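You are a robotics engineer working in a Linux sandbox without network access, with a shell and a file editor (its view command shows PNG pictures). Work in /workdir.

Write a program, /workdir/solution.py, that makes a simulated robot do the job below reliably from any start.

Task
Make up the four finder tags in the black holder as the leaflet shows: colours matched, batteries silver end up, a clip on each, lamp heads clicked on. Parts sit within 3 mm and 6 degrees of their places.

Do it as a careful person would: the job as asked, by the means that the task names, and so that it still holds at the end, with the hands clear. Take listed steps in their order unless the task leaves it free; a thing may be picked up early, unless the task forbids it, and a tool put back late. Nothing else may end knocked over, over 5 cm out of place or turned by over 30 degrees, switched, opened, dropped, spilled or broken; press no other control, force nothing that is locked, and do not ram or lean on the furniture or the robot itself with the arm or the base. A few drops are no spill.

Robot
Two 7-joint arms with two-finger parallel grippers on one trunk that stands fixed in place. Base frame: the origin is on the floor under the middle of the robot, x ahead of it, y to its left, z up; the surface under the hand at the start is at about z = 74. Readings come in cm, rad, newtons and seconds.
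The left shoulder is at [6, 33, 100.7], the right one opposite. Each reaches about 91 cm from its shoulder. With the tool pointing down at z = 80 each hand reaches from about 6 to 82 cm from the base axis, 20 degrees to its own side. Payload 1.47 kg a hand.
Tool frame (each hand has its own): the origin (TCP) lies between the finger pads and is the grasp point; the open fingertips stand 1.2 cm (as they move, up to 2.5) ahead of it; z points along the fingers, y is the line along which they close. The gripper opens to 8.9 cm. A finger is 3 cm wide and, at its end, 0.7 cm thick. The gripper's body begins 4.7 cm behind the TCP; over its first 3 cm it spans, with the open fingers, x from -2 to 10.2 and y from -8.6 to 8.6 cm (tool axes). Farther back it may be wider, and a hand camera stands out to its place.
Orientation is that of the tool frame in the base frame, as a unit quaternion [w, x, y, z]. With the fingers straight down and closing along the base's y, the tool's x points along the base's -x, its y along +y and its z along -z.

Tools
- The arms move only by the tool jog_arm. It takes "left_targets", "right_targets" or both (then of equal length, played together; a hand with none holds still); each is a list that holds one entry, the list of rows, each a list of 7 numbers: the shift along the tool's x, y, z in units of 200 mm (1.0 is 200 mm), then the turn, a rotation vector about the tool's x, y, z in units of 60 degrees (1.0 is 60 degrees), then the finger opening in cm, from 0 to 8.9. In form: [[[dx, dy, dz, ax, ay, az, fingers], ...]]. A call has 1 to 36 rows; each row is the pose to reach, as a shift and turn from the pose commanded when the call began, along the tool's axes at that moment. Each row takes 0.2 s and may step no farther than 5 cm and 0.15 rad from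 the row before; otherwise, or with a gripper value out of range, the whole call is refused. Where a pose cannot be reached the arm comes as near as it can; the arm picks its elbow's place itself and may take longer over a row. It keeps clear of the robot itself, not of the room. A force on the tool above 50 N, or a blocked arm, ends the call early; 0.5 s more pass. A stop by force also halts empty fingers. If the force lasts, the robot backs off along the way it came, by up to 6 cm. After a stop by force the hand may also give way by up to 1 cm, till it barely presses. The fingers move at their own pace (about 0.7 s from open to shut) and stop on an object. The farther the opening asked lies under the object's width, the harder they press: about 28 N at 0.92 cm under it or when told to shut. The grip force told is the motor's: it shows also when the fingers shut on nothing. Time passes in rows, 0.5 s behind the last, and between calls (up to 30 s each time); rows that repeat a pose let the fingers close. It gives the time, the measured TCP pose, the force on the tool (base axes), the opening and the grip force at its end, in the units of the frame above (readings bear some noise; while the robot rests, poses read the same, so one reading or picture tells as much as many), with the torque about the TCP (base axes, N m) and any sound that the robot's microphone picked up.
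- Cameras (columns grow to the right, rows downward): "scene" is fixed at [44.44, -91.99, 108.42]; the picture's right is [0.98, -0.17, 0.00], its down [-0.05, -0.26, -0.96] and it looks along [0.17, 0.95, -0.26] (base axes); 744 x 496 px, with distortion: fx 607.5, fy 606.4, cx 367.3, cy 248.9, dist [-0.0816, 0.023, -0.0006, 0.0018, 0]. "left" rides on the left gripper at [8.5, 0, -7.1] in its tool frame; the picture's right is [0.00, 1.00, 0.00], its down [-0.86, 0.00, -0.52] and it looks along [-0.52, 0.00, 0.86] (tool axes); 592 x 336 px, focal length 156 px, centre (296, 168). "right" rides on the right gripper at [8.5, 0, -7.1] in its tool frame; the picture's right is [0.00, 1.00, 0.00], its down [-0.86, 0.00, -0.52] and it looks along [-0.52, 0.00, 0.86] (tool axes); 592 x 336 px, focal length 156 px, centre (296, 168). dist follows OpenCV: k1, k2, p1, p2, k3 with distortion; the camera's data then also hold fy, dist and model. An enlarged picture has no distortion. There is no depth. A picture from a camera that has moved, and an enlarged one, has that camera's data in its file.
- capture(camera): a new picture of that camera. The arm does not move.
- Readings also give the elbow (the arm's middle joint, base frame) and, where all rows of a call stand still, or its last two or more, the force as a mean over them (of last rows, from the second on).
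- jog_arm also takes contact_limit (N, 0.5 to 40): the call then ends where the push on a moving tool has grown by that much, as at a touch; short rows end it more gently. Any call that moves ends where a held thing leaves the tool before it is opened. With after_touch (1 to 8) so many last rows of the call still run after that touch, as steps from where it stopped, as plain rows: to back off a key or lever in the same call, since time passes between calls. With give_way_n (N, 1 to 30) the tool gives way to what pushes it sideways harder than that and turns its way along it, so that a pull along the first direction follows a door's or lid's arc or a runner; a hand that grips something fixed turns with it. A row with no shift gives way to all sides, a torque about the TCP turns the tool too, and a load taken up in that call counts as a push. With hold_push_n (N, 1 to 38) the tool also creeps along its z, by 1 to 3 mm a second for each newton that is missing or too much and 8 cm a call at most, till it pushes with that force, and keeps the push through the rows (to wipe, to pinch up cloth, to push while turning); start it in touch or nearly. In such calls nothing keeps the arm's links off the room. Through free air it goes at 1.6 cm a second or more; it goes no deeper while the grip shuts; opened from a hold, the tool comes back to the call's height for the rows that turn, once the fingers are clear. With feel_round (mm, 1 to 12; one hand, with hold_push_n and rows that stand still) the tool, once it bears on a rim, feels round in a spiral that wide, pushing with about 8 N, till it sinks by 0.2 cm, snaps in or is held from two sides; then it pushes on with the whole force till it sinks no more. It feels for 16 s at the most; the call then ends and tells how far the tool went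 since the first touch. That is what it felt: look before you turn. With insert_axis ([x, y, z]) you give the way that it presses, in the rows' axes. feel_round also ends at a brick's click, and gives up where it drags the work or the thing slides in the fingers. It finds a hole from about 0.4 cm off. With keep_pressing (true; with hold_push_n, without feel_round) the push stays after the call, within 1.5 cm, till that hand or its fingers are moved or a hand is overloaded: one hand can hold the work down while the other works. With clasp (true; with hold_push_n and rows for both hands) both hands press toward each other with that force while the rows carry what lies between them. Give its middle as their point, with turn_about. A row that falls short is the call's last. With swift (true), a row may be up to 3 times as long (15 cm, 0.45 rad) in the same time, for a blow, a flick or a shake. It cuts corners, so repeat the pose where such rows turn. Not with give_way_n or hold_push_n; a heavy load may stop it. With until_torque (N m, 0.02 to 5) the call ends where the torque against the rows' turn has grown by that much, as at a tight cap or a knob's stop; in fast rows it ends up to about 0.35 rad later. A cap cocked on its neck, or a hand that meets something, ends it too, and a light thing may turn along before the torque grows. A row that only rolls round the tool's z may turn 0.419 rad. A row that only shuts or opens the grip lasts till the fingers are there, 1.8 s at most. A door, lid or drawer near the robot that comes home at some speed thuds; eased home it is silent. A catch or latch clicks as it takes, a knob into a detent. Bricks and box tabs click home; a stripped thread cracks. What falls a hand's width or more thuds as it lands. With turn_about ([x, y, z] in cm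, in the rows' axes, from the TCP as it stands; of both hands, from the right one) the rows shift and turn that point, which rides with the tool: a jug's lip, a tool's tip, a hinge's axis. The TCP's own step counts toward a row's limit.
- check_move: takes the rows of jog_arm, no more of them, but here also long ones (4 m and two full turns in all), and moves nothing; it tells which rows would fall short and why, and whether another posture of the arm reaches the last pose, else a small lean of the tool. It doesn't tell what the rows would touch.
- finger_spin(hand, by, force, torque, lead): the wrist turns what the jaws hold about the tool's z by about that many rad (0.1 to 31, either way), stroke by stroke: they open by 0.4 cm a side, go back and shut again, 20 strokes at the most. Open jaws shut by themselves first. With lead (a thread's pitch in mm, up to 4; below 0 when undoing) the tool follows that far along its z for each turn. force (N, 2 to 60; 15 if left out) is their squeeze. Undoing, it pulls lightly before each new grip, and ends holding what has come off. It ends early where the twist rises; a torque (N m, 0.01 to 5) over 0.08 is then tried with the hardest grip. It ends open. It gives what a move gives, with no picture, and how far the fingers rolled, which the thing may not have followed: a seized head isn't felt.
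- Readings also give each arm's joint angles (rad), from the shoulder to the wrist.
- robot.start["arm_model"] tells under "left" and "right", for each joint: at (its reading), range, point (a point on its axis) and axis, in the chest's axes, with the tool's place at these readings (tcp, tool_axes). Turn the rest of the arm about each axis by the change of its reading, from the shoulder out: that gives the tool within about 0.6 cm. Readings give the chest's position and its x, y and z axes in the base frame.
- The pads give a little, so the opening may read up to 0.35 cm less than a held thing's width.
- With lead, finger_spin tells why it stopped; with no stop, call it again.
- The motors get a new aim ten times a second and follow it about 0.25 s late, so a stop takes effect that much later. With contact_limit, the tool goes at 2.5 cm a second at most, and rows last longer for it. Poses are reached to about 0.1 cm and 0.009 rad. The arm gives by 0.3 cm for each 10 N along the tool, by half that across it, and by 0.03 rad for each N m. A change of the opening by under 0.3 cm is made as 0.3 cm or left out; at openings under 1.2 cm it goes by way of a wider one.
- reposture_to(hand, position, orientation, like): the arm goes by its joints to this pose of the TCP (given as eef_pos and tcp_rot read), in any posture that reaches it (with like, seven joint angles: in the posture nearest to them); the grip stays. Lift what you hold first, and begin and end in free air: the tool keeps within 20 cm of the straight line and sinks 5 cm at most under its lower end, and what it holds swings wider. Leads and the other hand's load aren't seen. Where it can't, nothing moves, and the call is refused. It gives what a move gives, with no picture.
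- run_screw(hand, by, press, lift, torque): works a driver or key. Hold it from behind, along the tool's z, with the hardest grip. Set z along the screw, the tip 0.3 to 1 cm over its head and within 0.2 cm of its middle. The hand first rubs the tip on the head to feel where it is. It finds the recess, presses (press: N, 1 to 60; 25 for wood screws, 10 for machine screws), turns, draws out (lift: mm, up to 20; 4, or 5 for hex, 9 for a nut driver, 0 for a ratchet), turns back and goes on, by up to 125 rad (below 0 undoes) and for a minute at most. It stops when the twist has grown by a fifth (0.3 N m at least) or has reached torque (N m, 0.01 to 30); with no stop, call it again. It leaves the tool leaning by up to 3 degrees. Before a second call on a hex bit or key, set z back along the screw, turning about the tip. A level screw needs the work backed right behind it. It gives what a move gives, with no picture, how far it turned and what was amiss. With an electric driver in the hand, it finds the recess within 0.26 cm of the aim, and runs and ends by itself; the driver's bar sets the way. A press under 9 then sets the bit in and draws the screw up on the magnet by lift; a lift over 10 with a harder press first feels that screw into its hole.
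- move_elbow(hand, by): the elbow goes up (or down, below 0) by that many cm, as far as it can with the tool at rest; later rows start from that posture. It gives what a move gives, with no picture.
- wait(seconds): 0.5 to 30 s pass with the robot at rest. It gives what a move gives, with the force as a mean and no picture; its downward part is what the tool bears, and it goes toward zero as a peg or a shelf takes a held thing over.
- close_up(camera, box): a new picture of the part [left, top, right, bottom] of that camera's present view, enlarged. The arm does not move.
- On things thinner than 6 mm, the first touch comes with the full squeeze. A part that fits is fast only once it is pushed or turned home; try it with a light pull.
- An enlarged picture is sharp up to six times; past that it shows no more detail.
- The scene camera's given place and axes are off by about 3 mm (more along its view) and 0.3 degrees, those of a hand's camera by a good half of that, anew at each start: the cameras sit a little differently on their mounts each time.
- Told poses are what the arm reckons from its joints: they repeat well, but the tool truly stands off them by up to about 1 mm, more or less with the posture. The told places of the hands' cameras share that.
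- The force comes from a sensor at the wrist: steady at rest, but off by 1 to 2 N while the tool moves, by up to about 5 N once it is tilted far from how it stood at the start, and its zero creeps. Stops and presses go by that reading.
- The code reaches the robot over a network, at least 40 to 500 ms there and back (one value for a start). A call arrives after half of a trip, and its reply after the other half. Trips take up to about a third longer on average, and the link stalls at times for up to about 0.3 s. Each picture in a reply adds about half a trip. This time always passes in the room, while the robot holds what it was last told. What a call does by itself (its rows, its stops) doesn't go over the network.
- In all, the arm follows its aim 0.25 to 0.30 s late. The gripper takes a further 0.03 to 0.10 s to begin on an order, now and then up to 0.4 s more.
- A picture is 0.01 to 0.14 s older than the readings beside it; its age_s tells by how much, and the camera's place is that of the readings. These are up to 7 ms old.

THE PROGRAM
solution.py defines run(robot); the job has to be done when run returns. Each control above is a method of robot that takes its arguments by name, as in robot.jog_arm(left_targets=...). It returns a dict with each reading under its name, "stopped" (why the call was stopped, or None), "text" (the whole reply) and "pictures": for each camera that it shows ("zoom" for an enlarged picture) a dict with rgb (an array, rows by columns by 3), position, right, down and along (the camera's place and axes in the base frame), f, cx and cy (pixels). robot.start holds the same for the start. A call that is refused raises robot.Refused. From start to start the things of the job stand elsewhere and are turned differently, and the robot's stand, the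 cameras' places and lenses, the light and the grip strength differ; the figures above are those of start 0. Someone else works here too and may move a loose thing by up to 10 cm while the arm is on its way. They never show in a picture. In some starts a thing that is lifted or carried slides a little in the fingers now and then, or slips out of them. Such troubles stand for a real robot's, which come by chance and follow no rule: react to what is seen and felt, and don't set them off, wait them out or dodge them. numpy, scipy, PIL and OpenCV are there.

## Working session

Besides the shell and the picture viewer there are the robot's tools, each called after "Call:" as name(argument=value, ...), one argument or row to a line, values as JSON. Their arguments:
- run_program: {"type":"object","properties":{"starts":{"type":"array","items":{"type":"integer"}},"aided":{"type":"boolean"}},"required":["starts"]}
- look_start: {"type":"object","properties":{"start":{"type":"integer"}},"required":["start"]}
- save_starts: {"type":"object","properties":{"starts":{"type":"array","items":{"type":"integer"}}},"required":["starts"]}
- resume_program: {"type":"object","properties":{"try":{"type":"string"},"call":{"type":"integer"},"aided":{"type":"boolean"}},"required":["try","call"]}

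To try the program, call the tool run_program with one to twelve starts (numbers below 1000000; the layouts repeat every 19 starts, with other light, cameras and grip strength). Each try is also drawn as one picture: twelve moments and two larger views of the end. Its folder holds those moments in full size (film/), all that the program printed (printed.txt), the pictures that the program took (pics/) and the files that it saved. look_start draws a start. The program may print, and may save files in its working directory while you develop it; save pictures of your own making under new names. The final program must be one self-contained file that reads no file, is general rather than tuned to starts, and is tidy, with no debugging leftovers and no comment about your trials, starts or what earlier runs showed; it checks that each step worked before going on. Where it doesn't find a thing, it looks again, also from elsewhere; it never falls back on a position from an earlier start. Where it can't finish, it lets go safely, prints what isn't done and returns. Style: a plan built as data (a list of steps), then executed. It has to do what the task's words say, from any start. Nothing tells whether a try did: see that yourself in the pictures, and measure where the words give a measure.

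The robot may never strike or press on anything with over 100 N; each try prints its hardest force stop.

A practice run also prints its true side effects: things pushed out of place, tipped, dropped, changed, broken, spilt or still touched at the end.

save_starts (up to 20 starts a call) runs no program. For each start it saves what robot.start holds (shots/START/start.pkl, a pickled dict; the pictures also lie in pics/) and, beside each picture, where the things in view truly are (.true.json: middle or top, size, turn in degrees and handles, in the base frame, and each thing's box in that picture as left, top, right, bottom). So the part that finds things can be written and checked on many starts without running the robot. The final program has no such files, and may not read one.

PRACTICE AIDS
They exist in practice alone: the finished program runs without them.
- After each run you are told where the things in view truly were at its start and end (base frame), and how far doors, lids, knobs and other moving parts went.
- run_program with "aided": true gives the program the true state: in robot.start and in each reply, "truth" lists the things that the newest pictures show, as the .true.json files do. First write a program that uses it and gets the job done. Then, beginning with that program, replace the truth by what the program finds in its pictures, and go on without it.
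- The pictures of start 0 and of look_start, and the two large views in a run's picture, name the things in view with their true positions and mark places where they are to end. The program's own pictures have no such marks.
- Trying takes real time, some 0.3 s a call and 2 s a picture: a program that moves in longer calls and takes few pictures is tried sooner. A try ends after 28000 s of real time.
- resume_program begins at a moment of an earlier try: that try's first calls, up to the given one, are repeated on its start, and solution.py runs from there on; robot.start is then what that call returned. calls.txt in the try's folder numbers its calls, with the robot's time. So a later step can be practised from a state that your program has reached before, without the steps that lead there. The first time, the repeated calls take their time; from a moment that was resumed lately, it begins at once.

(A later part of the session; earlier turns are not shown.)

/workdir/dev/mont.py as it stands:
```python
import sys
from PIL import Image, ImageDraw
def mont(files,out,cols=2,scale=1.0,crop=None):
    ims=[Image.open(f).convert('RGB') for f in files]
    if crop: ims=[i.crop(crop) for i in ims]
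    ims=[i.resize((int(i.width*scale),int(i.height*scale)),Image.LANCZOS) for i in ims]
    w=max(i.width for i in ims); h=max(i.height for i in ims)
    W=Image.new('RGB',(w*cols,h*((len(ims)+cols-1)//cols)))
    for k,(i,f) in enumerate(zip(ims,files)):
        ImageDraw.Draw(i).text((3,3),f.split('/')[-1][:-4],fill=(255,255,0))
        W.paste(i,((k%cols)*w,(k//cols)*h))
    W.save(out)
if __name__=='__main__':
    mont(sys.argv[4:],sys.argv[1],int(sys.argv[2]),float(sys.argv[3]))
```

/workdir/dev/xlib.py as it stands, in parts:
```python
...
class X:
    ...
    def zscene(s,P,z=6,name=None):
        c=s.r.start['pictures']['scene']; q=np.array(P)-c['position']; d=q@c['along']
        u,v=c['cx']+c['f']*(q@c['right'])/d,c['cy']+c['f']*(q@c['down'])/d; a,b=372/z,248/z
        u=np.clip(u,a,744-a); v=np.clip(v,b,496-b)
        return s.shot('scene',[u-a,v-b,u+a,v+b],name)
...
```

View /workdir/tmp/a.png

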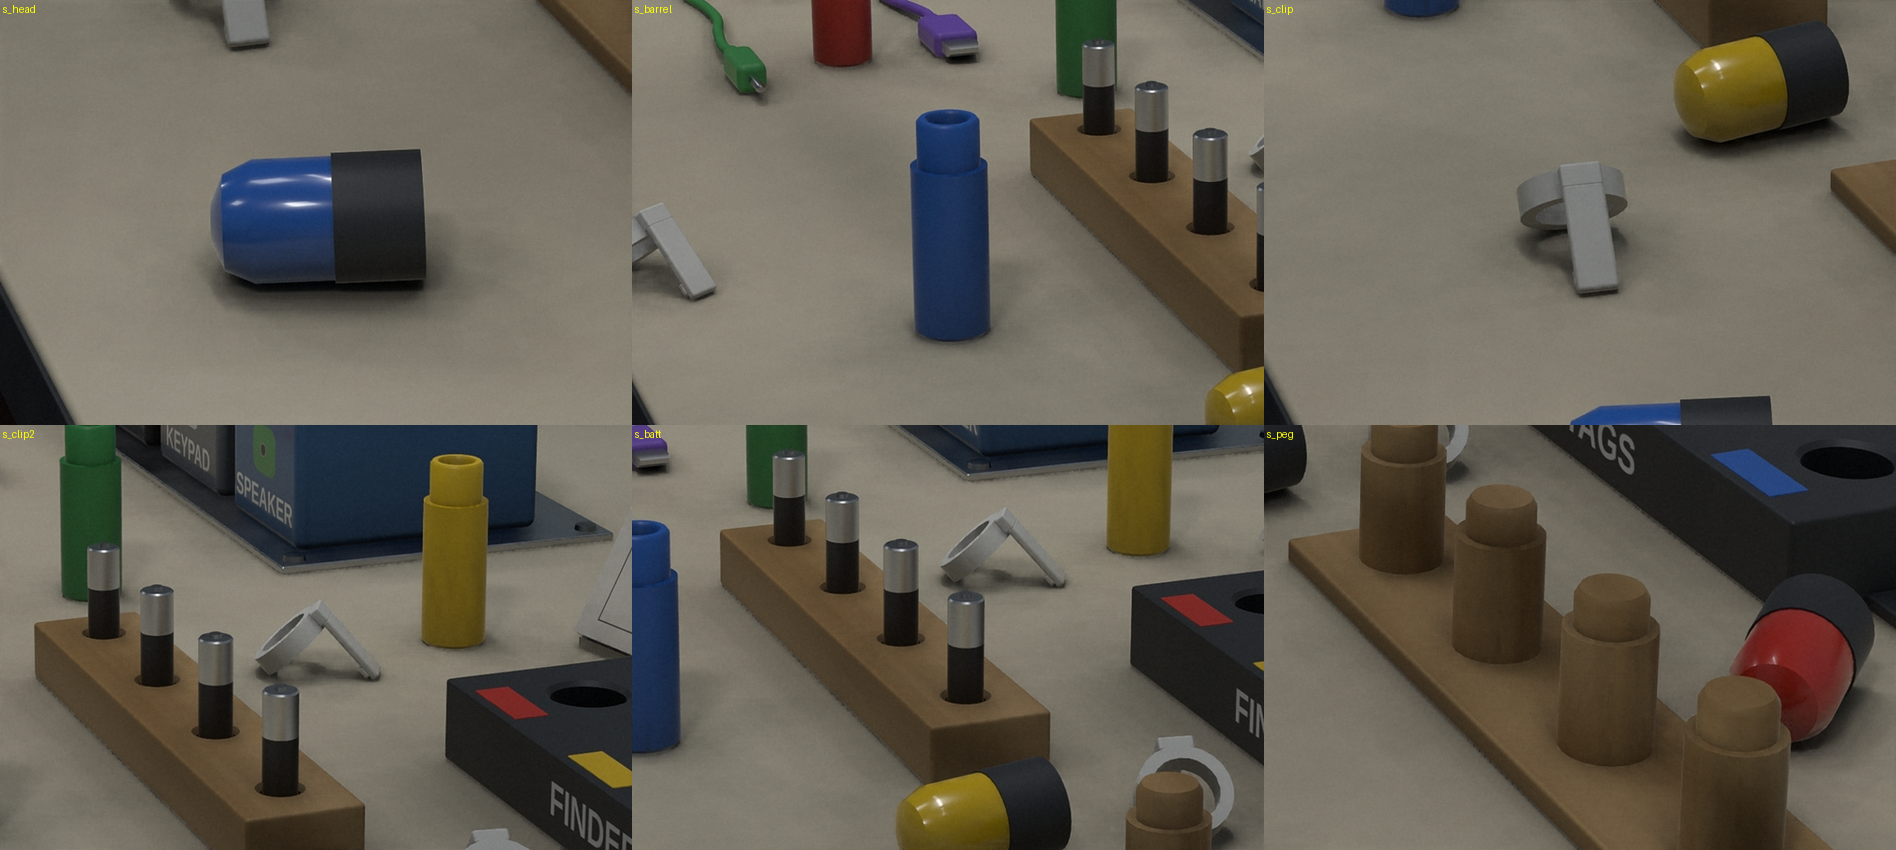

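View /workdir/tmp/b.png

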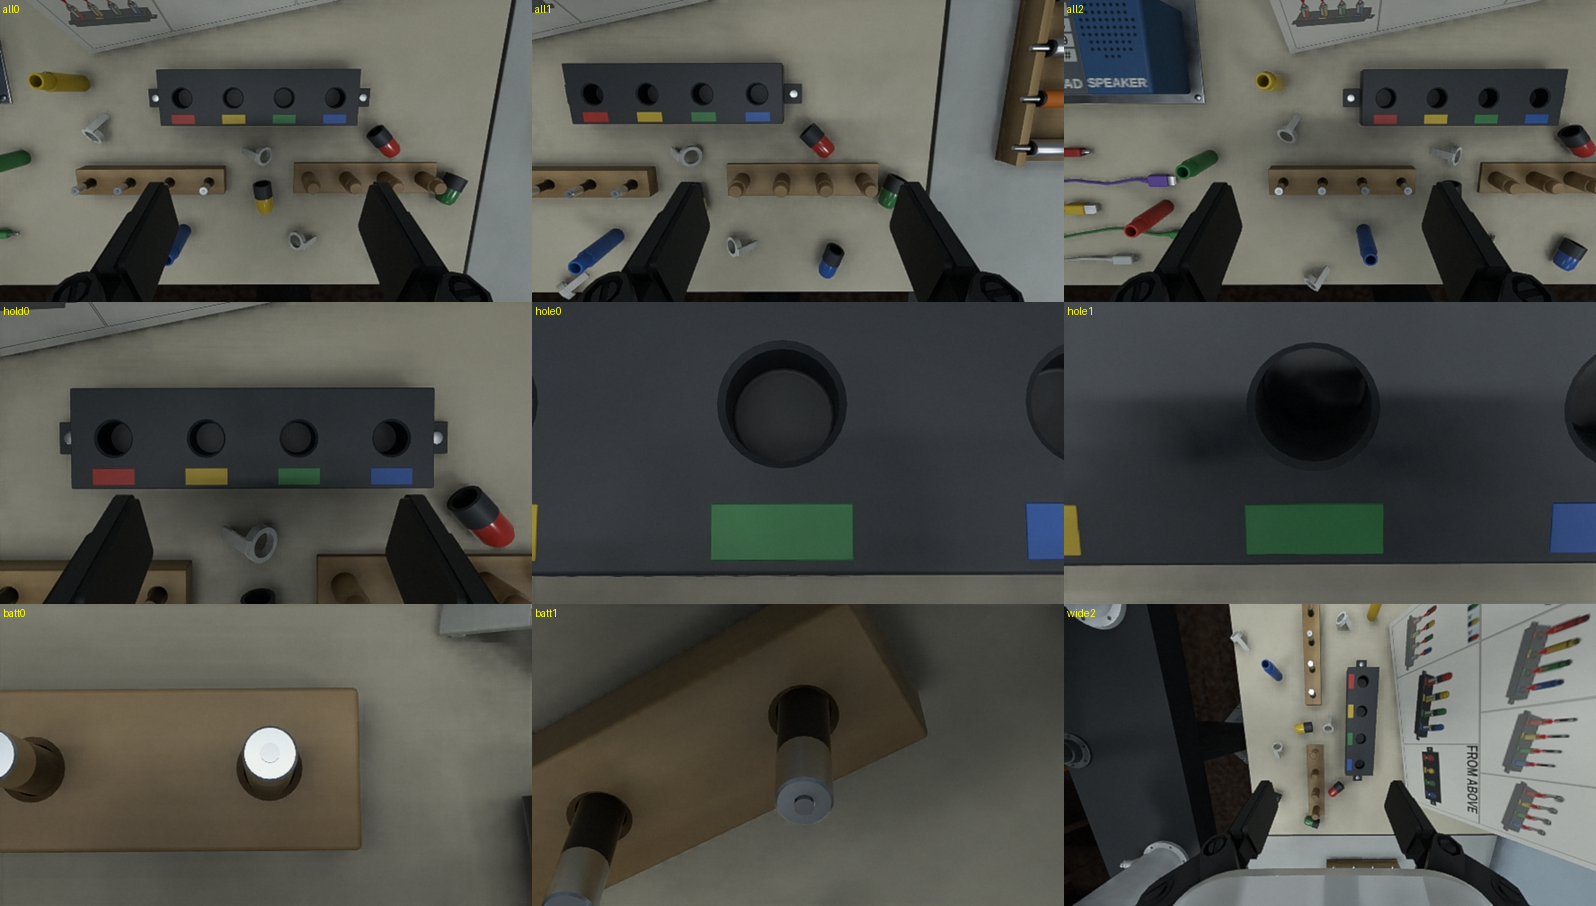

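```bash
cd /workdir; mkdir -p src; cat > src/a_head.py <<'EOF'
"""Make up the four finder tags in the black holder: barrel, battery, clip and lamp head.

Lengths are in cm, angles in rad, forces in N.  A pose is a 4 x 4 matrix.
"""
import itertools
from collections import namedtuple

import cv2
import numpy as np
from scipy.spatial.transform import Rotation

EOF
cat > src/b_geometry.py <<'EOF'

# ---------------------------------------------------------------- poses

EX, EY, EZ = np.eye(3)
DEG = np.pi / 180


def unit(v):
    v = np.asarray(v, float)
    return v / np.maximum(np.linalg.norm(v, axis=-1, keepdims=True), 1e-12)


def turn(vector):
    """Rotation matrix of a rotation vector."""
    return cv2.Rodrigues(np.asarray(vector, float).reshape(3, 1))[0]


def turn_vector(matrix):
    return Rotation.from_matrix(matrix).as_rotvec()


def angle_between(a, b):
    return float(np.arccos(np.clip(unit(a) @ unit(b), -1, 1)))


def pose(position=(0, 0, 0), rotation=None):
    t = np.eye(4)
    t[:3, 3] = position
    if rotation is not None:
        t[:3, :3] = rotation
    return t


def inverse(t):
    return pose(-t[:3, :3].T @ t[:3, 3], t[:3, :3].T)


def apply(t, points):
    return np.asarray(points, float) @ t[:3, :3].T + t[:3, 3]


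def shifted(t, shift):
    return pose(t[:3, 3] + shift, t[:3, :3])


def turned_about(t, point, vector):
    r = turn(vector)
    return pose(point + r @ (t[:3, 3] - point), r @ t[:3, :3])


def frame(z, x=EX):
    """Rotation whose z axis is z and whose x axis is as near to x as can be."""
    z = unit(z)
    y = np.cross(z, x)
    y = unit(y if np.linalg.norm(y) > 1e-6 else np.cross(z, np.roll(x, 1)))
    return np.column_stack([np.cross(y, z), y, z])


def heading(angle):
    return np.array([np.cos(angle), np.sin(angle), 0.0])


def gap(a, b):
    """Distance and angle between two poses."""
    cosine = (np.trace(a[:3, :3].T @ b[:3, :3]) - 1) / 2
    return float(np.linalg.norm(a[:3, 3] - b[:3, 3])), float(np.arccos(np.clip(cosine, -1, 1)))


def between(a, b, share):
    step = turn_vector(a[:3, :3].T @ b[:3, :3])
    return pose(a[:3, 3] + share * (b[:3, 3] - a[:3, 3]), a[:3, :3] @ turn(share * step))


# ---------------------------------------------------------------- solids

def line_samples(a, b, spacing):
    count = max(2, int(np.linalg.norm(b - a) / spacing + 0.37))
    return a + np.outer((np.arange(count) + 0.5) / count, b - a), np.tile(unit(b - a), (count, 1))


def circle_samples(centre, radius, spacing):
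    count = max(12, int(2 * np.pi * radius / spacing + 0.37))
    angles = (np.arange(count) + 0.5) * 2 * np.pi / count
    outward = np.column_stack([np.cos(angles), np.sin(angles), np.zeros(count)])
    return centre + radius * outward, np.cross(EZ, outward)


def joined(pieces):
    return tuple(np.concatenate(column) for column in zip(*pieces))


class Lathe:
    """A solid of revolution about z.  The profile runs anticlockwise in (radius, z).

    rims names the corners that show as circles, walls the stretches that show as outlines.
    """

    def __init__(self, profile, rims=(), walls=(), at=(0, 0, 0)):
        self.at = np.array(at, float)
        self.a = np.array(profile, float)
        self.b = np.roll(self.a, -1, axis=0)
        self.rims, self.walls = rims, walls

    def edges(self, eye, spacing):
        pieces = [circle_samples(self.at + self.a[i, 1] * EZ, self.a[i, 0], spacing) for i in self.rims]
        eye = eye - self.at
        for i in self.walls:
            (r0, z0), (r1, z1) = self.a[i], self.b[i]
            cosine = (r0 + (r1 - r0) / (z1 - z0) * (eye[2] - z0)) / max(np.hypot(*eye[:2]), 1e-6)
            if abs(cosine) < 1:
                for side in (-1, 1):
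                    out = heading(np.arctan2(eye[1], eye[0]) + side * np.arccos(cosine))
                    ends = [self.at + (r + 0.002) * out + z * EZ for r, z in (self.a[i], self.b[i])]
                    pieces.append(line_samples(*ends, spacing))
        return pieces

    def hit(self, eye, rays):
        """How far along each ray the solid is first met."""
        o = eye - self.at
        (r0, z0), (r1, z1) = self.a.T, self.b.T
        flat = np.abs(z1 - z0) < 1e-6
        dx, dy, dz = (rays[:, k:k + 1] for k in range(3))
        with np.errstate(all="ignore"):
            t = (z0[flat] - o[2]) / dz
            r = np.hypot(o[0] + t * dx, o[1] + t * dy)
            found = [np.where(((r - r0[flat]) * (r - r1[flat]) < 0) & (t > 0), t, np.inf)]
            r0, z0, r1, z1 = r0[~flat], z0[~flat], r1[~flat], z1[~flat]
            slope = (r1 - r0) / (z1 - z0)
            at_eye = r0 + slope * (o[2] - z0)
            qa = dx ** 2 + dy ** 2 - (slope * dz) ** 2
            qb = o[0] * dx + o[1] * dy - at_eye * slope * dz
            root = np.sqrt(qb ** 2 - qa * (o[0] ** 2 + o[1] ** 2 - at_eye ** 2))
            for t in ((-qb - root) / qa, (-qb + root) / qa):
                z = o[2] + t * dz
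                found.append(np.where(((z - z0) * (z - z1) < 0) & (t > 0), t, np.inf))
        return np.hstack(found).min(axis=1)

    def surface(self, spacing):
        rings = []
        for a, b in zip(self.a, self.b):
            if a[0] or b[0]:
                for share in np.linspace(0, 1, int(np.linalg.norm(b - a) / spacing) + 1, endpoint=False):
                    r, z = a + share * (b - a)
                    rings.append(circle_samples(self.at + z * EZ, r, spacing)[0])
        return np.vstack(rings)


class Block:
    """A box between two corners.  It shows its edges unless plain."""

    def __init__(self, low, high, plain=False):
        self.low, self.high = np.minimum(low, high).astype(float), np.maximum(low, high).astype(float)
        self.plain = plain

    def corners(self):
        return np.array(list(itertools.product(*zip(self.low, self.high))))

    def edges(self, eye, spacing):
        c = self.corners()
        pairs = [(i, i | bit) for i in range(8) for bit in (1, 2, 4) if not i & bit]
        return [] if self.plain else [line_samples(c[i], c[j], spacing) for i, j in pairs]

    def hit(self, eye, rays):
        with np.errstate(all="ignore"):
            t0, t1 = (self.low - eye) / rays, (self.high - eye) / rays
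        near, far = np.minimum(t0, t1).max(axis=1), np.maximum(t0, t1).min(axis=1)
        return np.where((near < far) & (near > 0), near, np.inf)

    def surface(self, spacing):
        axes = [np.linspace(a, b, int((b - a) / spacing) + 2) for a, b in zip(self.low, self.high)]
        grid = np.stack(np.meshgrid(*axes), axis=-1).reshape(-1, 3)
        return grid[np.any((grid == self.low) | (grid == self.high), axis=1)]


class Shape:
    """Solids, and marks on them: circles (centre, radius) and lines (from, to)."""

    def __init__(self, solids, circles=(), lines=(), spacing=0.15):
        self.solids, self.spacing = solids, spacing
        self.marks = [circle_samples(np.array(c, float), r, spacing) for c, r in circles]
        self.marks += [line_samples(np.array(a, float), np.array(b, float), spacing) for a, b in lines]
        self.points = np.vstack([solid.surface(0.3) for solid in solids])
        self.middle = (self.points.min(axis=0) + self.points.max(axis=0)) / 2
        self.radius = np.linalg.norm(self.points - self.middle, axis=1).max()

    def hit(self, eye, rays):
        return np.min([solid.hit(eye, rays) for solid in self.solids], axis=0)

    def edges(self, eye):
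        """Points and directions of the edges, and which of them the eye sees; in the shape's frame."""
        pieces = [piece for solid in self.solids for piece in solid.edges(eye, self.spacing)]
        slack = np.concatenate([np.full(len(p), 0.04) for p, _ in pieces]
                               + [np.full(len(p), 0.4) for p, _ in self.marks])
        points, directions = joined(pieces + self.marks)
        distance = np.linalg.norm(points - eye, axis=1)
        return points, directions, self.hit(eye, (points - eye) / distance[:, None]) > distance - slack

EOF
cat > dev/calib.py <<'EOF'
import pickle,glob,sys
exec(open('src/a_head.py').read()+open('src/b_geometry.py').read())
from PIL import Image
MOUNT=pose([8.5,0,-7.1],np.column_stack([[0,1,0],[-0.8563,0,-0.5165],[-0.5165,0,0.8563]]))
class V:
    def __init__(s,f):
        p=pickle.load(open(f,'rb')); s.name=f; s.rgb=p['rgb']; s.f,s.cx,s.cy=p['f'],p['cx'],p['cy']; s.read=p['read']
        s.told=pose(p['position'],Rotation.from_matrix(np.column_stack([p['right'],p['down'],p['along']])).as_matrix())
        s.scene=p['rgb'].shape[1]==744
        x=cv2.GaussianBlur(s.rgb.astype(np.float32),(0,0),0.7)
        s.feat=np.dstack([x.mean(2),1.2*(x[...,0]-x[...,1]),1.2*(x[...,2]-x[...,:2].mean(2))])
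        s.tool=s.told@inverse(MOUNT)
    def proj(s,cam,P):
        q=apply(inverse(cam),P); return q[:,:2]/q[:,2:]*s.f+[s.cx-.5,s.cy-.5],q[:,2]
    def peaks(s,uv,n,L):
        ss=np.arange(-L-1,L+1.01,.5); t=np.column_stack([-n[:,1],n[:,0]]); acc=0
        for k in (-1.5,0,1.5):
            m=(uv[:,None]+ss[None,:,None]*n[:,None]+k*t[:,None]).astype(np.float32)
            acc=acc+cv2.remap(s.feat,m[...,0],m[...,1],cv2.INTER_CUBIC,borderMode=cv2.BORDER_REPLICATE)/3
        g=np.linalg.norm(acc[:,2:]-acc[:,:-2],axis=2); ss=ss[1:-1]
        a,b,c=g[:,:-2],g[:,1:-1],g[:,2:]
        pk=(b>a)&(b>=c)&(b>1.5)
        off=ss[1:-1]+.25*(a-c)/np.minimum(a-2*b+c,-1e-6)
        return off,np.where(pk,b,0)
def solve(params,sig,scene,views,sched=(10,8,6,4,3,2,2,1.5,1.5,1.2),draw=None):
    """params: dict name->value ; scene(params,view)-> (camera pose, [(shape,pose)], [occluders])"""
    names=[n for n in params if sig.get(n,0)>0]; p0=dict(params); p=dict(params)
    def pts(p,v):
        cam,things,occ=scene(p,v); out=[]
        for sh,T in things:
            P,D,vis=sh.edges(apply(inverse(T),cam[:3,3])); out.append((apply(T,P),D@T[:3,:3].T,vis))
        return (cam,things,occ)+joined(out)
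    for sg in sched:
        rows=[]
        for v in views:
            cam,things,occ,P,D,vis=pts(p,v)
            uv,z=v.proj(cam,P); t=unit(v.proj(cam,P+.01*D)[0]-uv); n=np.column_stack([-t[:,1],t[:,0]])
            H,W=v.rgb.shape[:2]; vis=vis&(z>1)&(uv[:,0]>4)&(uv[:,0]<W-5)&(uv[:,1]>4)&(uv[:,1]<H-5)
            d=np.linalg.norm(P-cam[:3,3],axis=1); rays=(P-cam[:3,3])/d[:,None]
            for sh,T in list(things)+list(occ): vis&=sh.hit(apply(inverse(T),cam[:3,3]),rays@T[:3,:3])>d-.45
            if not vis.any(): continue
            J=[]
            for k in names:
                q=dict(p); q[k]+=1e-4; c2,_,_,P2,_,_=pts(q,v)
                J.append(((v.proj(c2,P2)[0]-uv)*n).sum(1)[vis]/1e-4 if len(P2)==len(P) else np.zeros(vis.sum()))
            off,st=v.peaks(uv[vis],n[vis],int(2.5*sg+2)); rows.append((np.array(J).T,off,st)); v.last=(uv[vis],n[vis],off,st)
        J,off,st=joined(rows); dx=np.zeros(len(names)); S=np.array([sig[k] for k in names]); e0=np.array([p0[k]-p[k] for k in names])
        for it in range(8):
            r=off-(J@dx)[:,None]; w=np.minimum(st,15)*np.exp(-.5*(r/sg)**2); best=w.argmax(1); i=np.arange(len(w))
            y=off[i,best]; w=w[i,best]/15/(1+(r[i,best]/(sg*.6))**2)/(sg*.5)**2
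            A=J.T@(J*w[:,None])+np.diag(1/S**2); dx=np.linalg.solve(A,J.T@(w*y)+e0/S**2)
        for k,d in zip(names,dx): p[k]+=d
    sd=np.sqrt(np.diag(np.linalg.inv(A)))
    res=r[i,best]; good=(w>0.2*w.max()); print('inl %.2f rms %.2f'%(good.mean(),res[good].std()))
    print('  '.join('%s=%.3f(%.3f)'%(k,p[k],s) for k,s in zip(names,sd) if k[0]!='_'))
    if draw:
        ims=[]
        for v in views:
            im=cv2.resize(v.rgb,None,fx=2,fy=2,interpolation=cv2.INTER_CUBIC); uv,n,off,st=v.last
            ok=((st>2)&(np.abs(off)<1)).any(1)
            for a,o in zip(uv,ok): cv2.circle(im,(int(round((a[0]*2+.5)*8)),int(round((a[1]*2+.5)*8))),8,(0,255,0) if o else (255,0,255),-1,cv2.LINE_AA,3)
            c=(uv.min(0)+uv.max(0)); h=max(np.ptp(uv,axis=0).max()+20,120)
            M=np.array([[300/h,0,300-c[0]*300/h],[0,300/h,300-c[1]*300/h]]); ims.append(cv2.warpAffine(im,M,(600,600),flags=cv2.INTER_AREA))
        while len(ims)%3: ims.append(ims[0]*0)
        Image.fromarray(np.vstack([np.hstack(ims[i:i+3]) for i in range(0,len(ims),3)])).save(draw)
    return p
def six(p,n): return pose([p[n+'x'],p[n+'y'],p[n+'z']],turn([p[n+'a'],p[n+'b'],p[n+'c']]))
def add6(p,s,n,v=(0,)*6,sg=(.3,)*3+(.005,)*3):
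    for k,a,b in zip('xyzabc',v,sg): p[n+k]=float(a); s[n+k]=b
def tipz(w): return 1.2+np.sqrt(5.5**2-(3.5465-(8.89-w)/2)**2)-4.204
def fingers(w):
    t=tipz(w); return Shape([Block([-1.65,sg*w/2,t+.05],[1.65,sg*(w/2+.8),t-4.3]) for sg in(-1,1)]+[Block([-1.5,sg*w/2,t-.8],[1.5,sg*(w/2+1.4),t-4.3]) for sg in(-1,1)]+[Block([-1.6,sg*w/2,t-3.5],[1.6,sg*(w/2+4),-7]) for sg in(-1,1)]+[Block([-2.3,-5,-4.3],[2.3,5,-14])])
EOF
cat > dev/c1.py <<'EOF'
exec(open('dev/calib.py').read())
import functools
fingers=functools.lru_cache(None)(fingers)
Shape.__init__.__defaults__=((),(),0.15)
Lathe.surface=lambda s,sp: np.zeros((1,3)); Block.surface=lambda s,sp: np.zeros((1,3))
R4,R5='runs/004_start13/','runs/005_start13/'
def holder(p):
    ys=[7.8,2.6,-2.6,-7.8]; H=p['H']; L=[];C=[]
    for y in ys:
        C+=[((0,y,H),p['rc']),((0,y,H-p['ch']),p['rh'])]
        c=[(p['px0'],y-p['pw'],H+p['pz']),(p['px1'],y-p['pw'],H+p['pz']),(p['px1'],y+p['pw'],H+p['pz']),(p['px0'],y+p['pw'],H+p['pz'])]; L+=list(zip(c,c[1:]+c[:1]))
    return Shape([Block([p['x0'],-p['L'],0],[p['x1'],p['L'],H])]+[Block([-p['tw'],s*p['L'],0],[p['tw'],s*p['tl'],p['th']]) for s in(-1,1)],C,L,.3)
def rack(p): return Shape([Block([-p['rw'],-p['rl'],0],[p['rw'],p['rl'],p['rH']])],[((0,y,p['rH']),p['rr']) for y in(7.8,2.6,-2.6,-7.8)],spacing=.3)
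def batt(p): return Shape([Lathe([(0,0),(p['br'],0),(p['br'],p['bs']),(p['br'],p['bh']),(0,p['bh'])],rims=(2,3),walls=(1,2))])
def pegs(p): return Shape([Block([-p['gw'],-p['gl'],0],[p['gw'],p['gl'],p['gH']])]+[Lathe([(0,p['gH']),(p['g1'],p['gH']),(p['g1'],p['gz1']),(p['g2'],p['gz1']),(p['g2'],p['gz2']-.25),(p['g3'],p['gz2']),(0,p['gz2'])],rims=(1,2,5),walls=(1,3),at=(0,y*p['gp'],0)) for y in(-1.5,-.5,.5,1.5)],spacing=.3)
p=dict(H=2.6,rc=1.3,rh=1.15,ch=.15,px0=-2.95,px1=-1.9,pw=1.3,pz=.02,x0=-3.2,x1=3.1,L=11,tw=1,tl=12.7,th=.3,rw=1.6,rl=9.6,rH=1.9,rr=.68,br=.52,bs=2.9,bh=4.3,gw=1.9,gl=8.9,gH=.4,g1=1.1,gz1=3.4,g2=.85,gz2=4.4,g3=.65,gp=4.4,hx=61.1,hy=5.5,hc=0,tz=74,rx=51.1,ry=20.5,gx=51.1,gy=-8.)
s={k:.2 for k in p}; s['hc']=.01; s['pz']=0
add6(p,s,'m',sg=(.3,)*3+(.005,)*3)
views=[V(R5+n+'.pkl') for n in 'all0 all1 all2 rack0 rack1 hold0 hold1 hold2 hole0 hole1 pegs0 pegs1 peg0 batt0 batt1'.split()]
def scene(p,v):
    B=batt(p)
    return v.told@six(p,'m'),[(holder(p),pose([p['hx'],p['hy'],p['tz']],turn([0,0,p['hc']]))),(rack(p),pose([p['rx'],p['ry'],p['tz']])),(pegs(p),pose([p['gx'],p['gy'],p['tz']]))]+[(B,pose([p['rx'],p['ry']+y,p['tz']+.5])) for y in(7.8,2.6,-2.6,-7.8)],[(fingers(8.9),v.tool)]
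p=solve(p,s,scene,views[:3]+views[5:7]+views[10:11],sched=(6,4,3,2))
p=solve(p,s,scene,views,sched=(5,3,2,1.5,1.2,1),draw='tmp/a.png')
pickle.dump(p,open('tmp/p1.pkl','wb'))
EOF
time python3 dev/c1.py; python3 -c "
from PIL import Image; i=Image.open('/workdir/tmp/a.png'); i.crop((0,600,1800,3000)).resize((1350,1800),Image.LANCZOS).save('/workdir/tmp/a.png')"
```

```text
inl 0.76 rms 0.47
H=2.554(0.015)  rc=1.653(0.008)  rh=1.648(0.009)  ch=-0.082(0.025)  px0=-2.968(0.011)  px1=-2.720(0.011)  pw=0.829(0.037)  x0=-2.975(0.008)  x1=3.783(0.008)  L=11.453(0.010)  tw=0.801(0.027)  tl=12.482(0.031)  th=0.100(0.095)  rw=1.774(0.005)  rl=9.781(0.009)  rH=1.842(0.014)  rr=0.663(0.010)  br=0.506(0.005)  bs=2.951(0.021)  bh=4.243(0.018)  gw=2.190(0.005)  gl=9.805(0.009)  gH=0.556(0.015)  g1=1.019(0.004)  gz1=3.545(0.024)  g2=0.646(0.020)  gz2=4.281(0.021)  g3=0.706(0.006)  gp=5.198(0.004)  hx=61.594(0.031)  hy=5.491(0.108)  hc=0.000(0.000)  tz=74.112(0.019)  rx=50.979(0.030)  ry=20.706(0.108)  gx=50.990(0.030)  gy=-8.305(0.108)  mx=-0.213(0.108)  my=0.108(0.032)  mz=0.129(0.016)  ma=0.003(0.000)  mb=-0.002(0.000)  mc=0.002(0.000)
inl 0.68 rms 0.30
H=2.484(0.005)  rc=1.614(0.003)  rh=1.585(0.003)  ch=-0.098(0.010)  px0=-2.939(0.003)  px1=-2.681(0.004)  pw=0.816(0.011)  x0=-2.944(0.002)  x1=3.835(0.003)  L=11.469(0.004)  tw=0.768(0.009)  tl=12.536(0.015)  th=0.068(0.039)  rw=1.774(0.001)  rl=9.779(0.002)  rH=1.818(0.004)  rr=0.694(0.002)  br=0.500(0.001)  bs=2.916(0.005)  bh=4.218(0.005)  gw=2.178(0.001)  gl=9.779(0.004)  gH=0.537(0.004)  g1=1.023(0.001)  gz1=3.505(0.009)  g2=0.815(0.005)  gz2=4.259(0.005)  g3=0.697(0.002)  gp=5.194(0.001)  hx=61.684(0.003)  hy=5.382(0.004)  hc=0.001(0.000)  tz=74.040(0.004)  rx=51.108(0.003)  ry=20.584(0.003)  gx=51.134(0.003)  gy=-8.408(0.003)  mx=-0.108(0.004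)  my=-0.034(0.003)  mz=0.218(0.003)  ma=0.003(0.000)  mb=-0.002(0.000)  mc=0.002(0.000)
real	0m36.385s
user	0m37.542s
sys	0m0.340s
```

View /workdir/tmp/a.png

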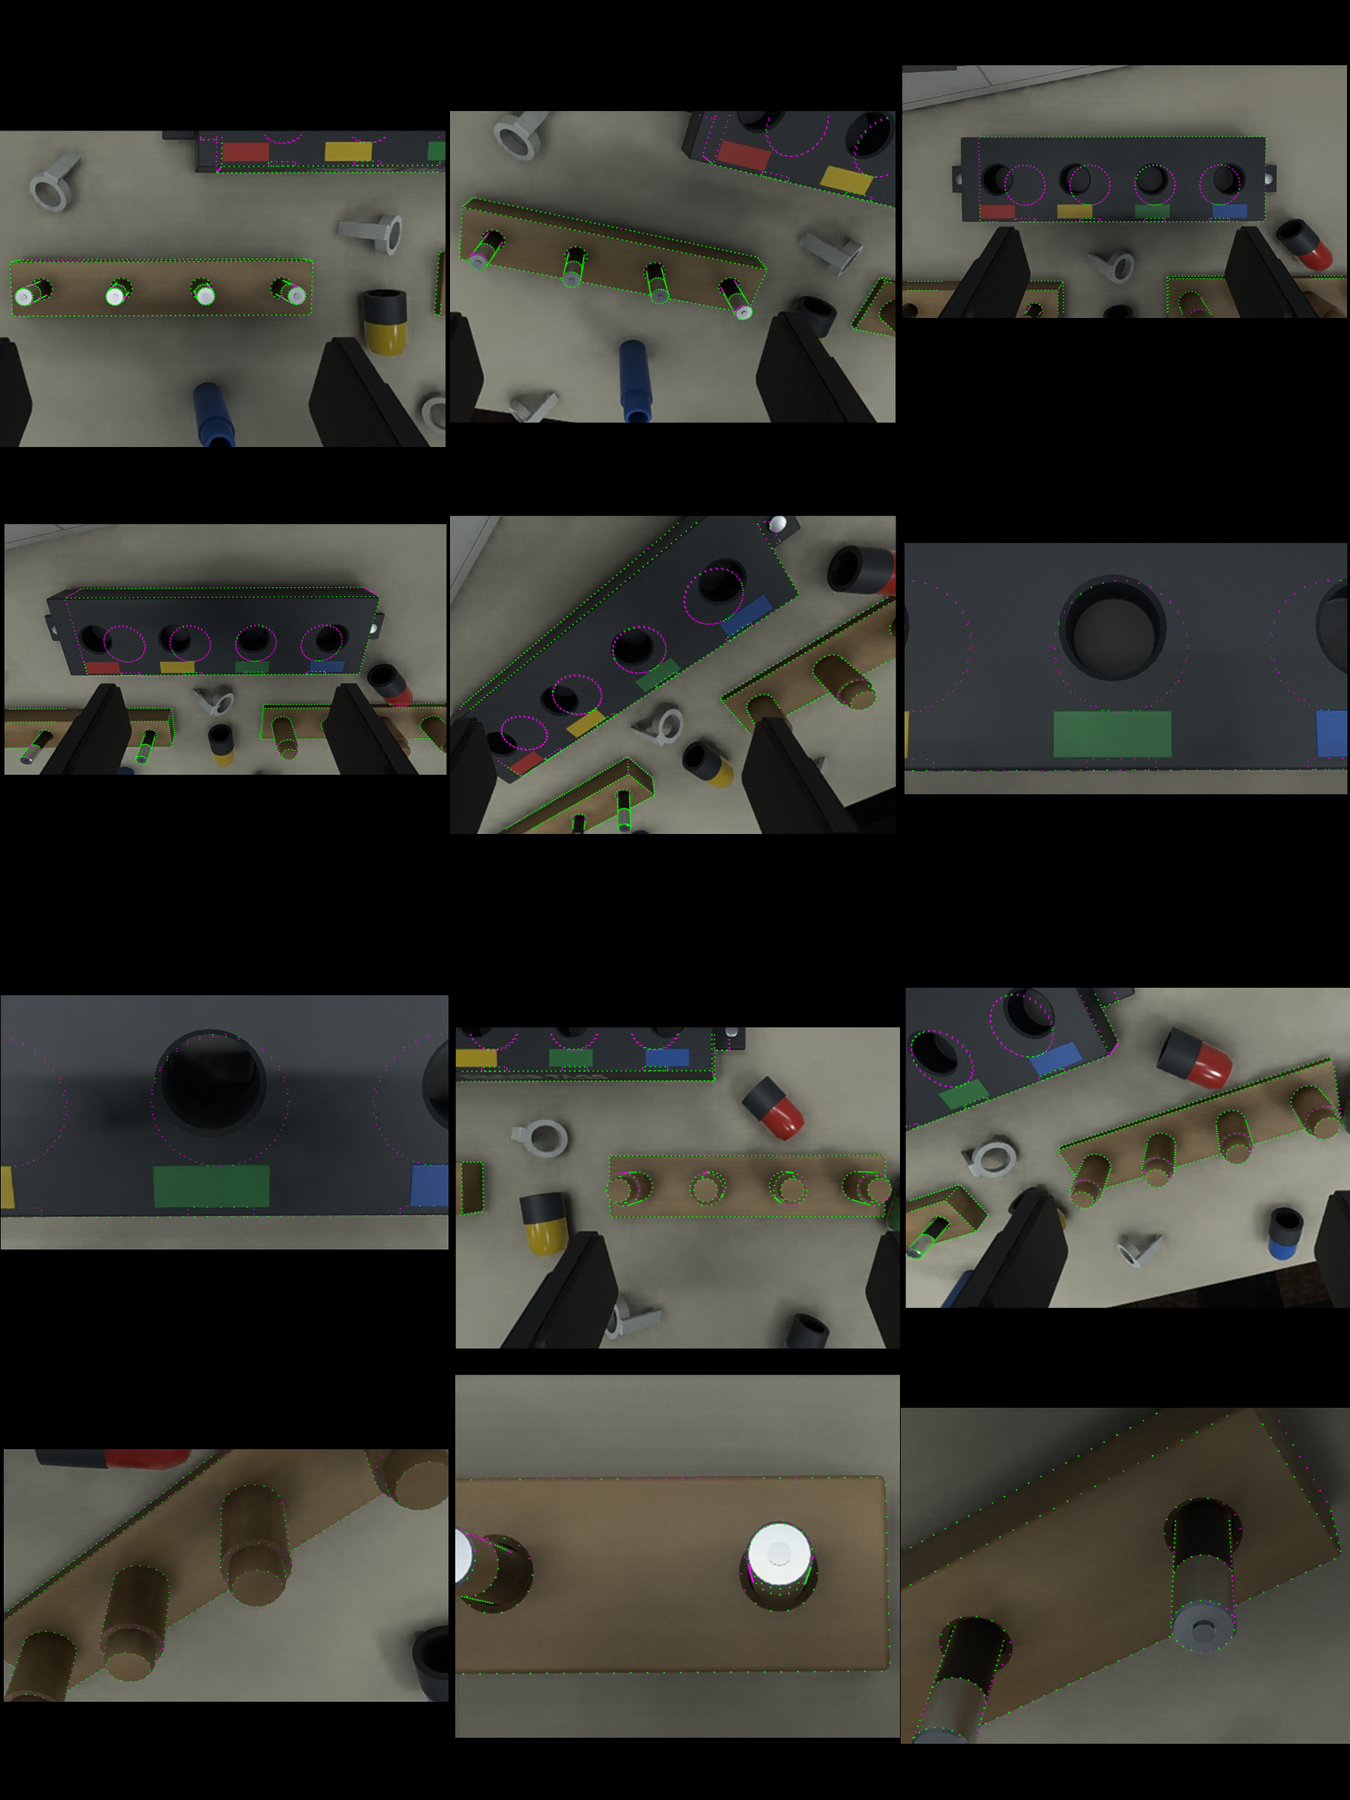

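```bash
cd /workdir; python3 - <<'EOF'
s=open('dev/c1.py').read()
s=s.replace("ys=[7.8,2.6,-2.6,-7.8]; H","ys=[p['hp']*k for k in(1.5,.5,-.5,-1.5)]; H")
s=s.replace("s={k:.2 for k in p}","p.update(pickle.load(open('tmp/p1.pkl','rb'))); p.update(hp=6.2,H=2.5,rc=1.3,rh=1.15,ch=.15,px0=-3.1,px1=-2.0,pw=1.4,x0=-3.4,x1=3.4,L=12.1,tw=1.1,tl=14,th=.3,hx=62.1,hy=6.05); q=dict(p)\ns={k:.2 for k in p}")
s=s.replace("add6(p,s,'m',sg=(.3,)*3+(.005,)*3)","add6(p,s,'m',sg=(.3,)*3+(.005,)*3); p.update(q)")
s=s.replace("tmp/p1.pkl','wb'","tmp/p2.pkl','wb'")
open('dev/c1.py','w').write(s)
EOF
python3 dev/c1.py | tail -2; python3 -c "
from PIL import Image; i=Image.open('/workdir/tmp/a.png'); i.crop((0,1300,1800,2300)).save('/workdir/tmp/a.png')"
cat > dev/c2.py <<'EOF'
exec(open('dev/c1.py').read().split('def holder')[0])
P=pickle.load(open('tmp/p2.pkl','rb'))
def barrel(p): return Shape([Lathe([(0,0),(p['r1'],0),(p['r1'],p['z1']),(p['r2'],p['z1']),(p['r2'],p['z2']-.08),(p['r4'],p['z2']),(p['r3'],p['z2']),(p['r3']-.1,2),(0,2)],rims=(1,2,5,6),walls=(1,3))])
def head(p): return Shape([Lathe([(0,1.2),(p['hi'],1.2),(p['hi'],0),(p['h1'],0),(p['h1'],p['hz1']),(p['h2'],p['hz1']),(p['h2'],p['hz2']),(p['h3'],p['hz3']),(p['h4'],p['hz4']),(0,p['hz4']+.01)],rims=(2,3,4,7,8),walls=(3,5,6,7))])
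def clip(p): return Shape([Lathe([(p['ci'],0),(p['co'],0),(p['co'],p['ch']),(p['ci'],p['ch'])],rims=(0,1,2,3),walls=(1,)),Block([p['t0'],-p['tw'],p['ch']-p['tl']],[p['t1'],p['tw'],0]),Block([1.1,-p['tw'],0],[p['t1'],p['tw'],p['ch']+p['dz']])],spacing=.1)
p=dict(r1=1.08,z1=5.1,r2=.87,z2=6.4,r3=.65,r4=.85,hi=.95,h1=1.3,hz1=1.8,h2=1.23,hz2=3.3,h3=.93,hz3=4.0,h4=.2,hz4=4.2,ci=.93,co=1.3,ch=.7,t0=1.3,t1=1.6,tw=.5,tl=3.1,dz=0.)
s={k:.1 for k in p}; s['h4']=0
add6(p,s,'m',[P['m'+k] for k in 'xyzabc'],sg=(.02,)*3+(.001,)*3)
add6(p,s,'s',sg=(.5,)*3+(.003,)*3)
add6(p,s,'B',[42.9,17.2,74.0,0,0,0],sg=(.3,.3,.2,0,0,0))
h0=pose([39.6,-12.2,75.3],frame(heading(160*DEG)-.035*EZ,EZ))@pose([0,0,-2.1])
add6(p,s,'H',sg=(.3,)*3+(.1,.1,0))
c0=pose([41.9,-.1,74.4],turn([0,0,83*DEG+np.pi])@turn([0,-42*DEG,0]))@pose([-.15,0,.85])
add6(p,s,'C',sg=(.3,)*3+(.1,)*3)
def mk(kind):
    def scene(p,v):
        cam=v.told@six(p,'s' if v.scene else 'm')
        th={'b':lambda:(barrel(p),six(p,'B')),'h':lambda:(head(p),h0@six(p,'H')),'c':lambda:(clip(p),c0@six(p,'C'))}[kind]()
        return cam,[th],[]
    return scene
out=[]
for kind,n,keys in (('b','barrel','r1 z1 r2 z2 r3 r4'),('h','head','hi h1 hz1 h2 hz2 h3 hz3 hz4'),('c','clip','ci co ch t0 t1 tw tl dz')):
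    views=[V(R4+n+'%d.pkl'%k) for k in range(4)]
    pose_only={k:(v if k[0]==kind.upper() and len(k)==2 else 0) for k,v in s.items()}
    p=solve(p,pose_only,mk(kind),views,sched=(10,8,6,4,3))
    sv=[V(R5+'s_'+n+'.pkl')]
    p=solve(p,{k:(v if k[0]=='s' else 0) for k,v in s.items()},mk(kind),sv,sched=(25,15,10,6,4,3))
    p=solve(p,{k:(v if (k[0] in(kind.upper(),'s','m') and len(k)==2) or k in keys.split() else 0) for k,v in s.items()},mk(kind),views+sv,sched=(4,3,2,2,1.5,1.5,1.2),draw='tmp/f_%s.png'%kind)
print(np.round(h0@six(p,'H'),3));print(np.round(c0@six(p,'C'),3))
EOF
python3 dev/c2.py | grep -v "^ *[BHCs]x="; python3 dev/mont.py tmp/b.png 1 0.62 tmp/f_b.png tmp/f_h.png tmp/f_c.png
```

```text
inl 0.86 rms 0.31
H=2.555(0.004)  rc=1.292(0.001)  rh=1.292(0.001)  ch=-0.026(0.005)  px0=-3.108(0.002)  px1=-2.005(0.002)  pw=1.402(0.002)  x0=-3.371(0.002)  x1=3.387(0.002)  L=12.140(0.003)  tw=1.202(0.004)  tl=14.409(0.007)  th=0.252(0.013)  rw=1.774(0.001)  rl=9.779(0.002)  rH=1.823(0.004)  rr=0.694(0.002)  br=0.500(0.001)  bs=2.922(0.005)  bh=4.225(0.005)  gw=2.178(0.001)  gl=9.780(0.003)  gH=0.541(0.004)  g1=1.024(0.001)  gz1=3.491(0.010)  g2=0.816(0.005)  gz2=4.265(0.005)  g3=0.698(0.002)  gp=5.195(0.001)  hx=62.133(0.003)  hy=6.089(0.003)  hc=0.001(0.000)  tz=74.036(0.004)  rx=51.113(0.002)  ry=20.581(0.003)  gx=51.137(0.002)  gy=-8.414(0.003)  mx=-0.104(0.003)  my=-0.035(0.003)  mz=0.208(0.003)  ma=0.003(0.000)  mb=-0.002(0.000)  mc=0.002(0.000)  hp=6.196(0.001)
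inl 0.95 rms 0.75
inl 0.92 rms 1.05
inl 0.93 rms 0.32
r1=1.087(0.002)  z1=4.891(0.009)  r2=0.892(0.003)  z2=6.293(0.010)  r3=0.644(0.002)  r4=0.820(0.002)  mx=-0.076(0.011)  my=-0.034(0.012)  mz=0.198(0.019)  ma=0.003(0.001)  mb=-0.003(0.001)  mc=0.002(0.001)  sx=-0.110(0.227)  sy=-0.310(0.194)  sz=0.349(0.139)  sa=-0.001(0.002)  sb=0.001(0.003)  sc=-0.003(0.001)  Bx=42.931(0.002)  By=17.306(0.002)  Bz=74.140(0.010)
inl 0.83 rms 0.97
inl 0.93 rms 0.81
inl 0.85 rms 0.33
hi=0.986(0.004)  h1=1.276(0.002)  hz1=1.802(0.003)  h2=1.218(0.002)  hz2=3.394(0.011)  h3=0.946(0.004)  hz3=4.002(0.005)  hz4=4.255(0.006)  mx=-0.067(0.012)  my=-0.057(0.013)  mz=0.196(0.020)  ma=0.003(0.001)  mb=-0.002(0.001)  mc=0.002(0.001)  sx=-0.219(0.140)  sy=-0.186(0.176)  sz=0.384(0.090)  sa=-0.001(0.003)  sb=0.003(0.002)  sc=-0.003(0.001)  Hx=-0.041(0.004)  Hy=0.061(0.003)  Hz=-0.015(0.003)  Ha=0.008(0.001)  Hb=-0.003(0.001)
inl 0.80 rms 0.80
inl 0.84 rms 0.72
inl 0.69 rms 0.36
ci=0.929(0.002)  co=1.300(0.002)  ch=0.708(0.002)  t0=1.325(0.004)  t1=1.581(0.003)  tw=0.483(0.001)  tl=3.084(0.005)  dz=-0.010(0.004)  mx=-0.069(0.013)  my=-0.093(0.012)  mz=0.190(0.020)  ma=0.001(0.001)  mb=-0.002(0.001)  mc=0.002(0.001)  sx=-0.443(0.136)  sy=0.149(0.122)  sz=-0.018(0.124)  sa=0.005(0.002)  sb=0.005(0.002)  sc=-0.003(0.002)  Cx=-0.071(0.002)  Cy=-0.041(0.002)  Cz=-0.055(0.003)  Ca=0.005(0.001)  Cb=-0.007(0.001)  Cc=-0.005(0.001)
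[[-3.6000e-02  3.3500e-01 -9.4200e-01  4.1609e+01]
 [ 1.3000e-02  9.4200e-01  3.3500e-01 -1.2867e+01]
 [ 9.9900e-01 -0.0000e+00 -3.8000e-02  7.5333e+01]
 [ 0.0000e+00  0.0000e+00  0.0000e+00  1.0000e+00]]
[[-9.5000e-02  9.9200e-01  7.7000e-02  4.1944e+01]
 [-7.3300e-01 -1.2200e-01  6.7000e-01  5.9600e-01]
 [ 6.7400e-01  7.0000e-03  7.3900e-01  7.4843e+01]
 [ 0.0000e+00  0.0000e+00  0.0000e+00  1.0000e+00]]
```

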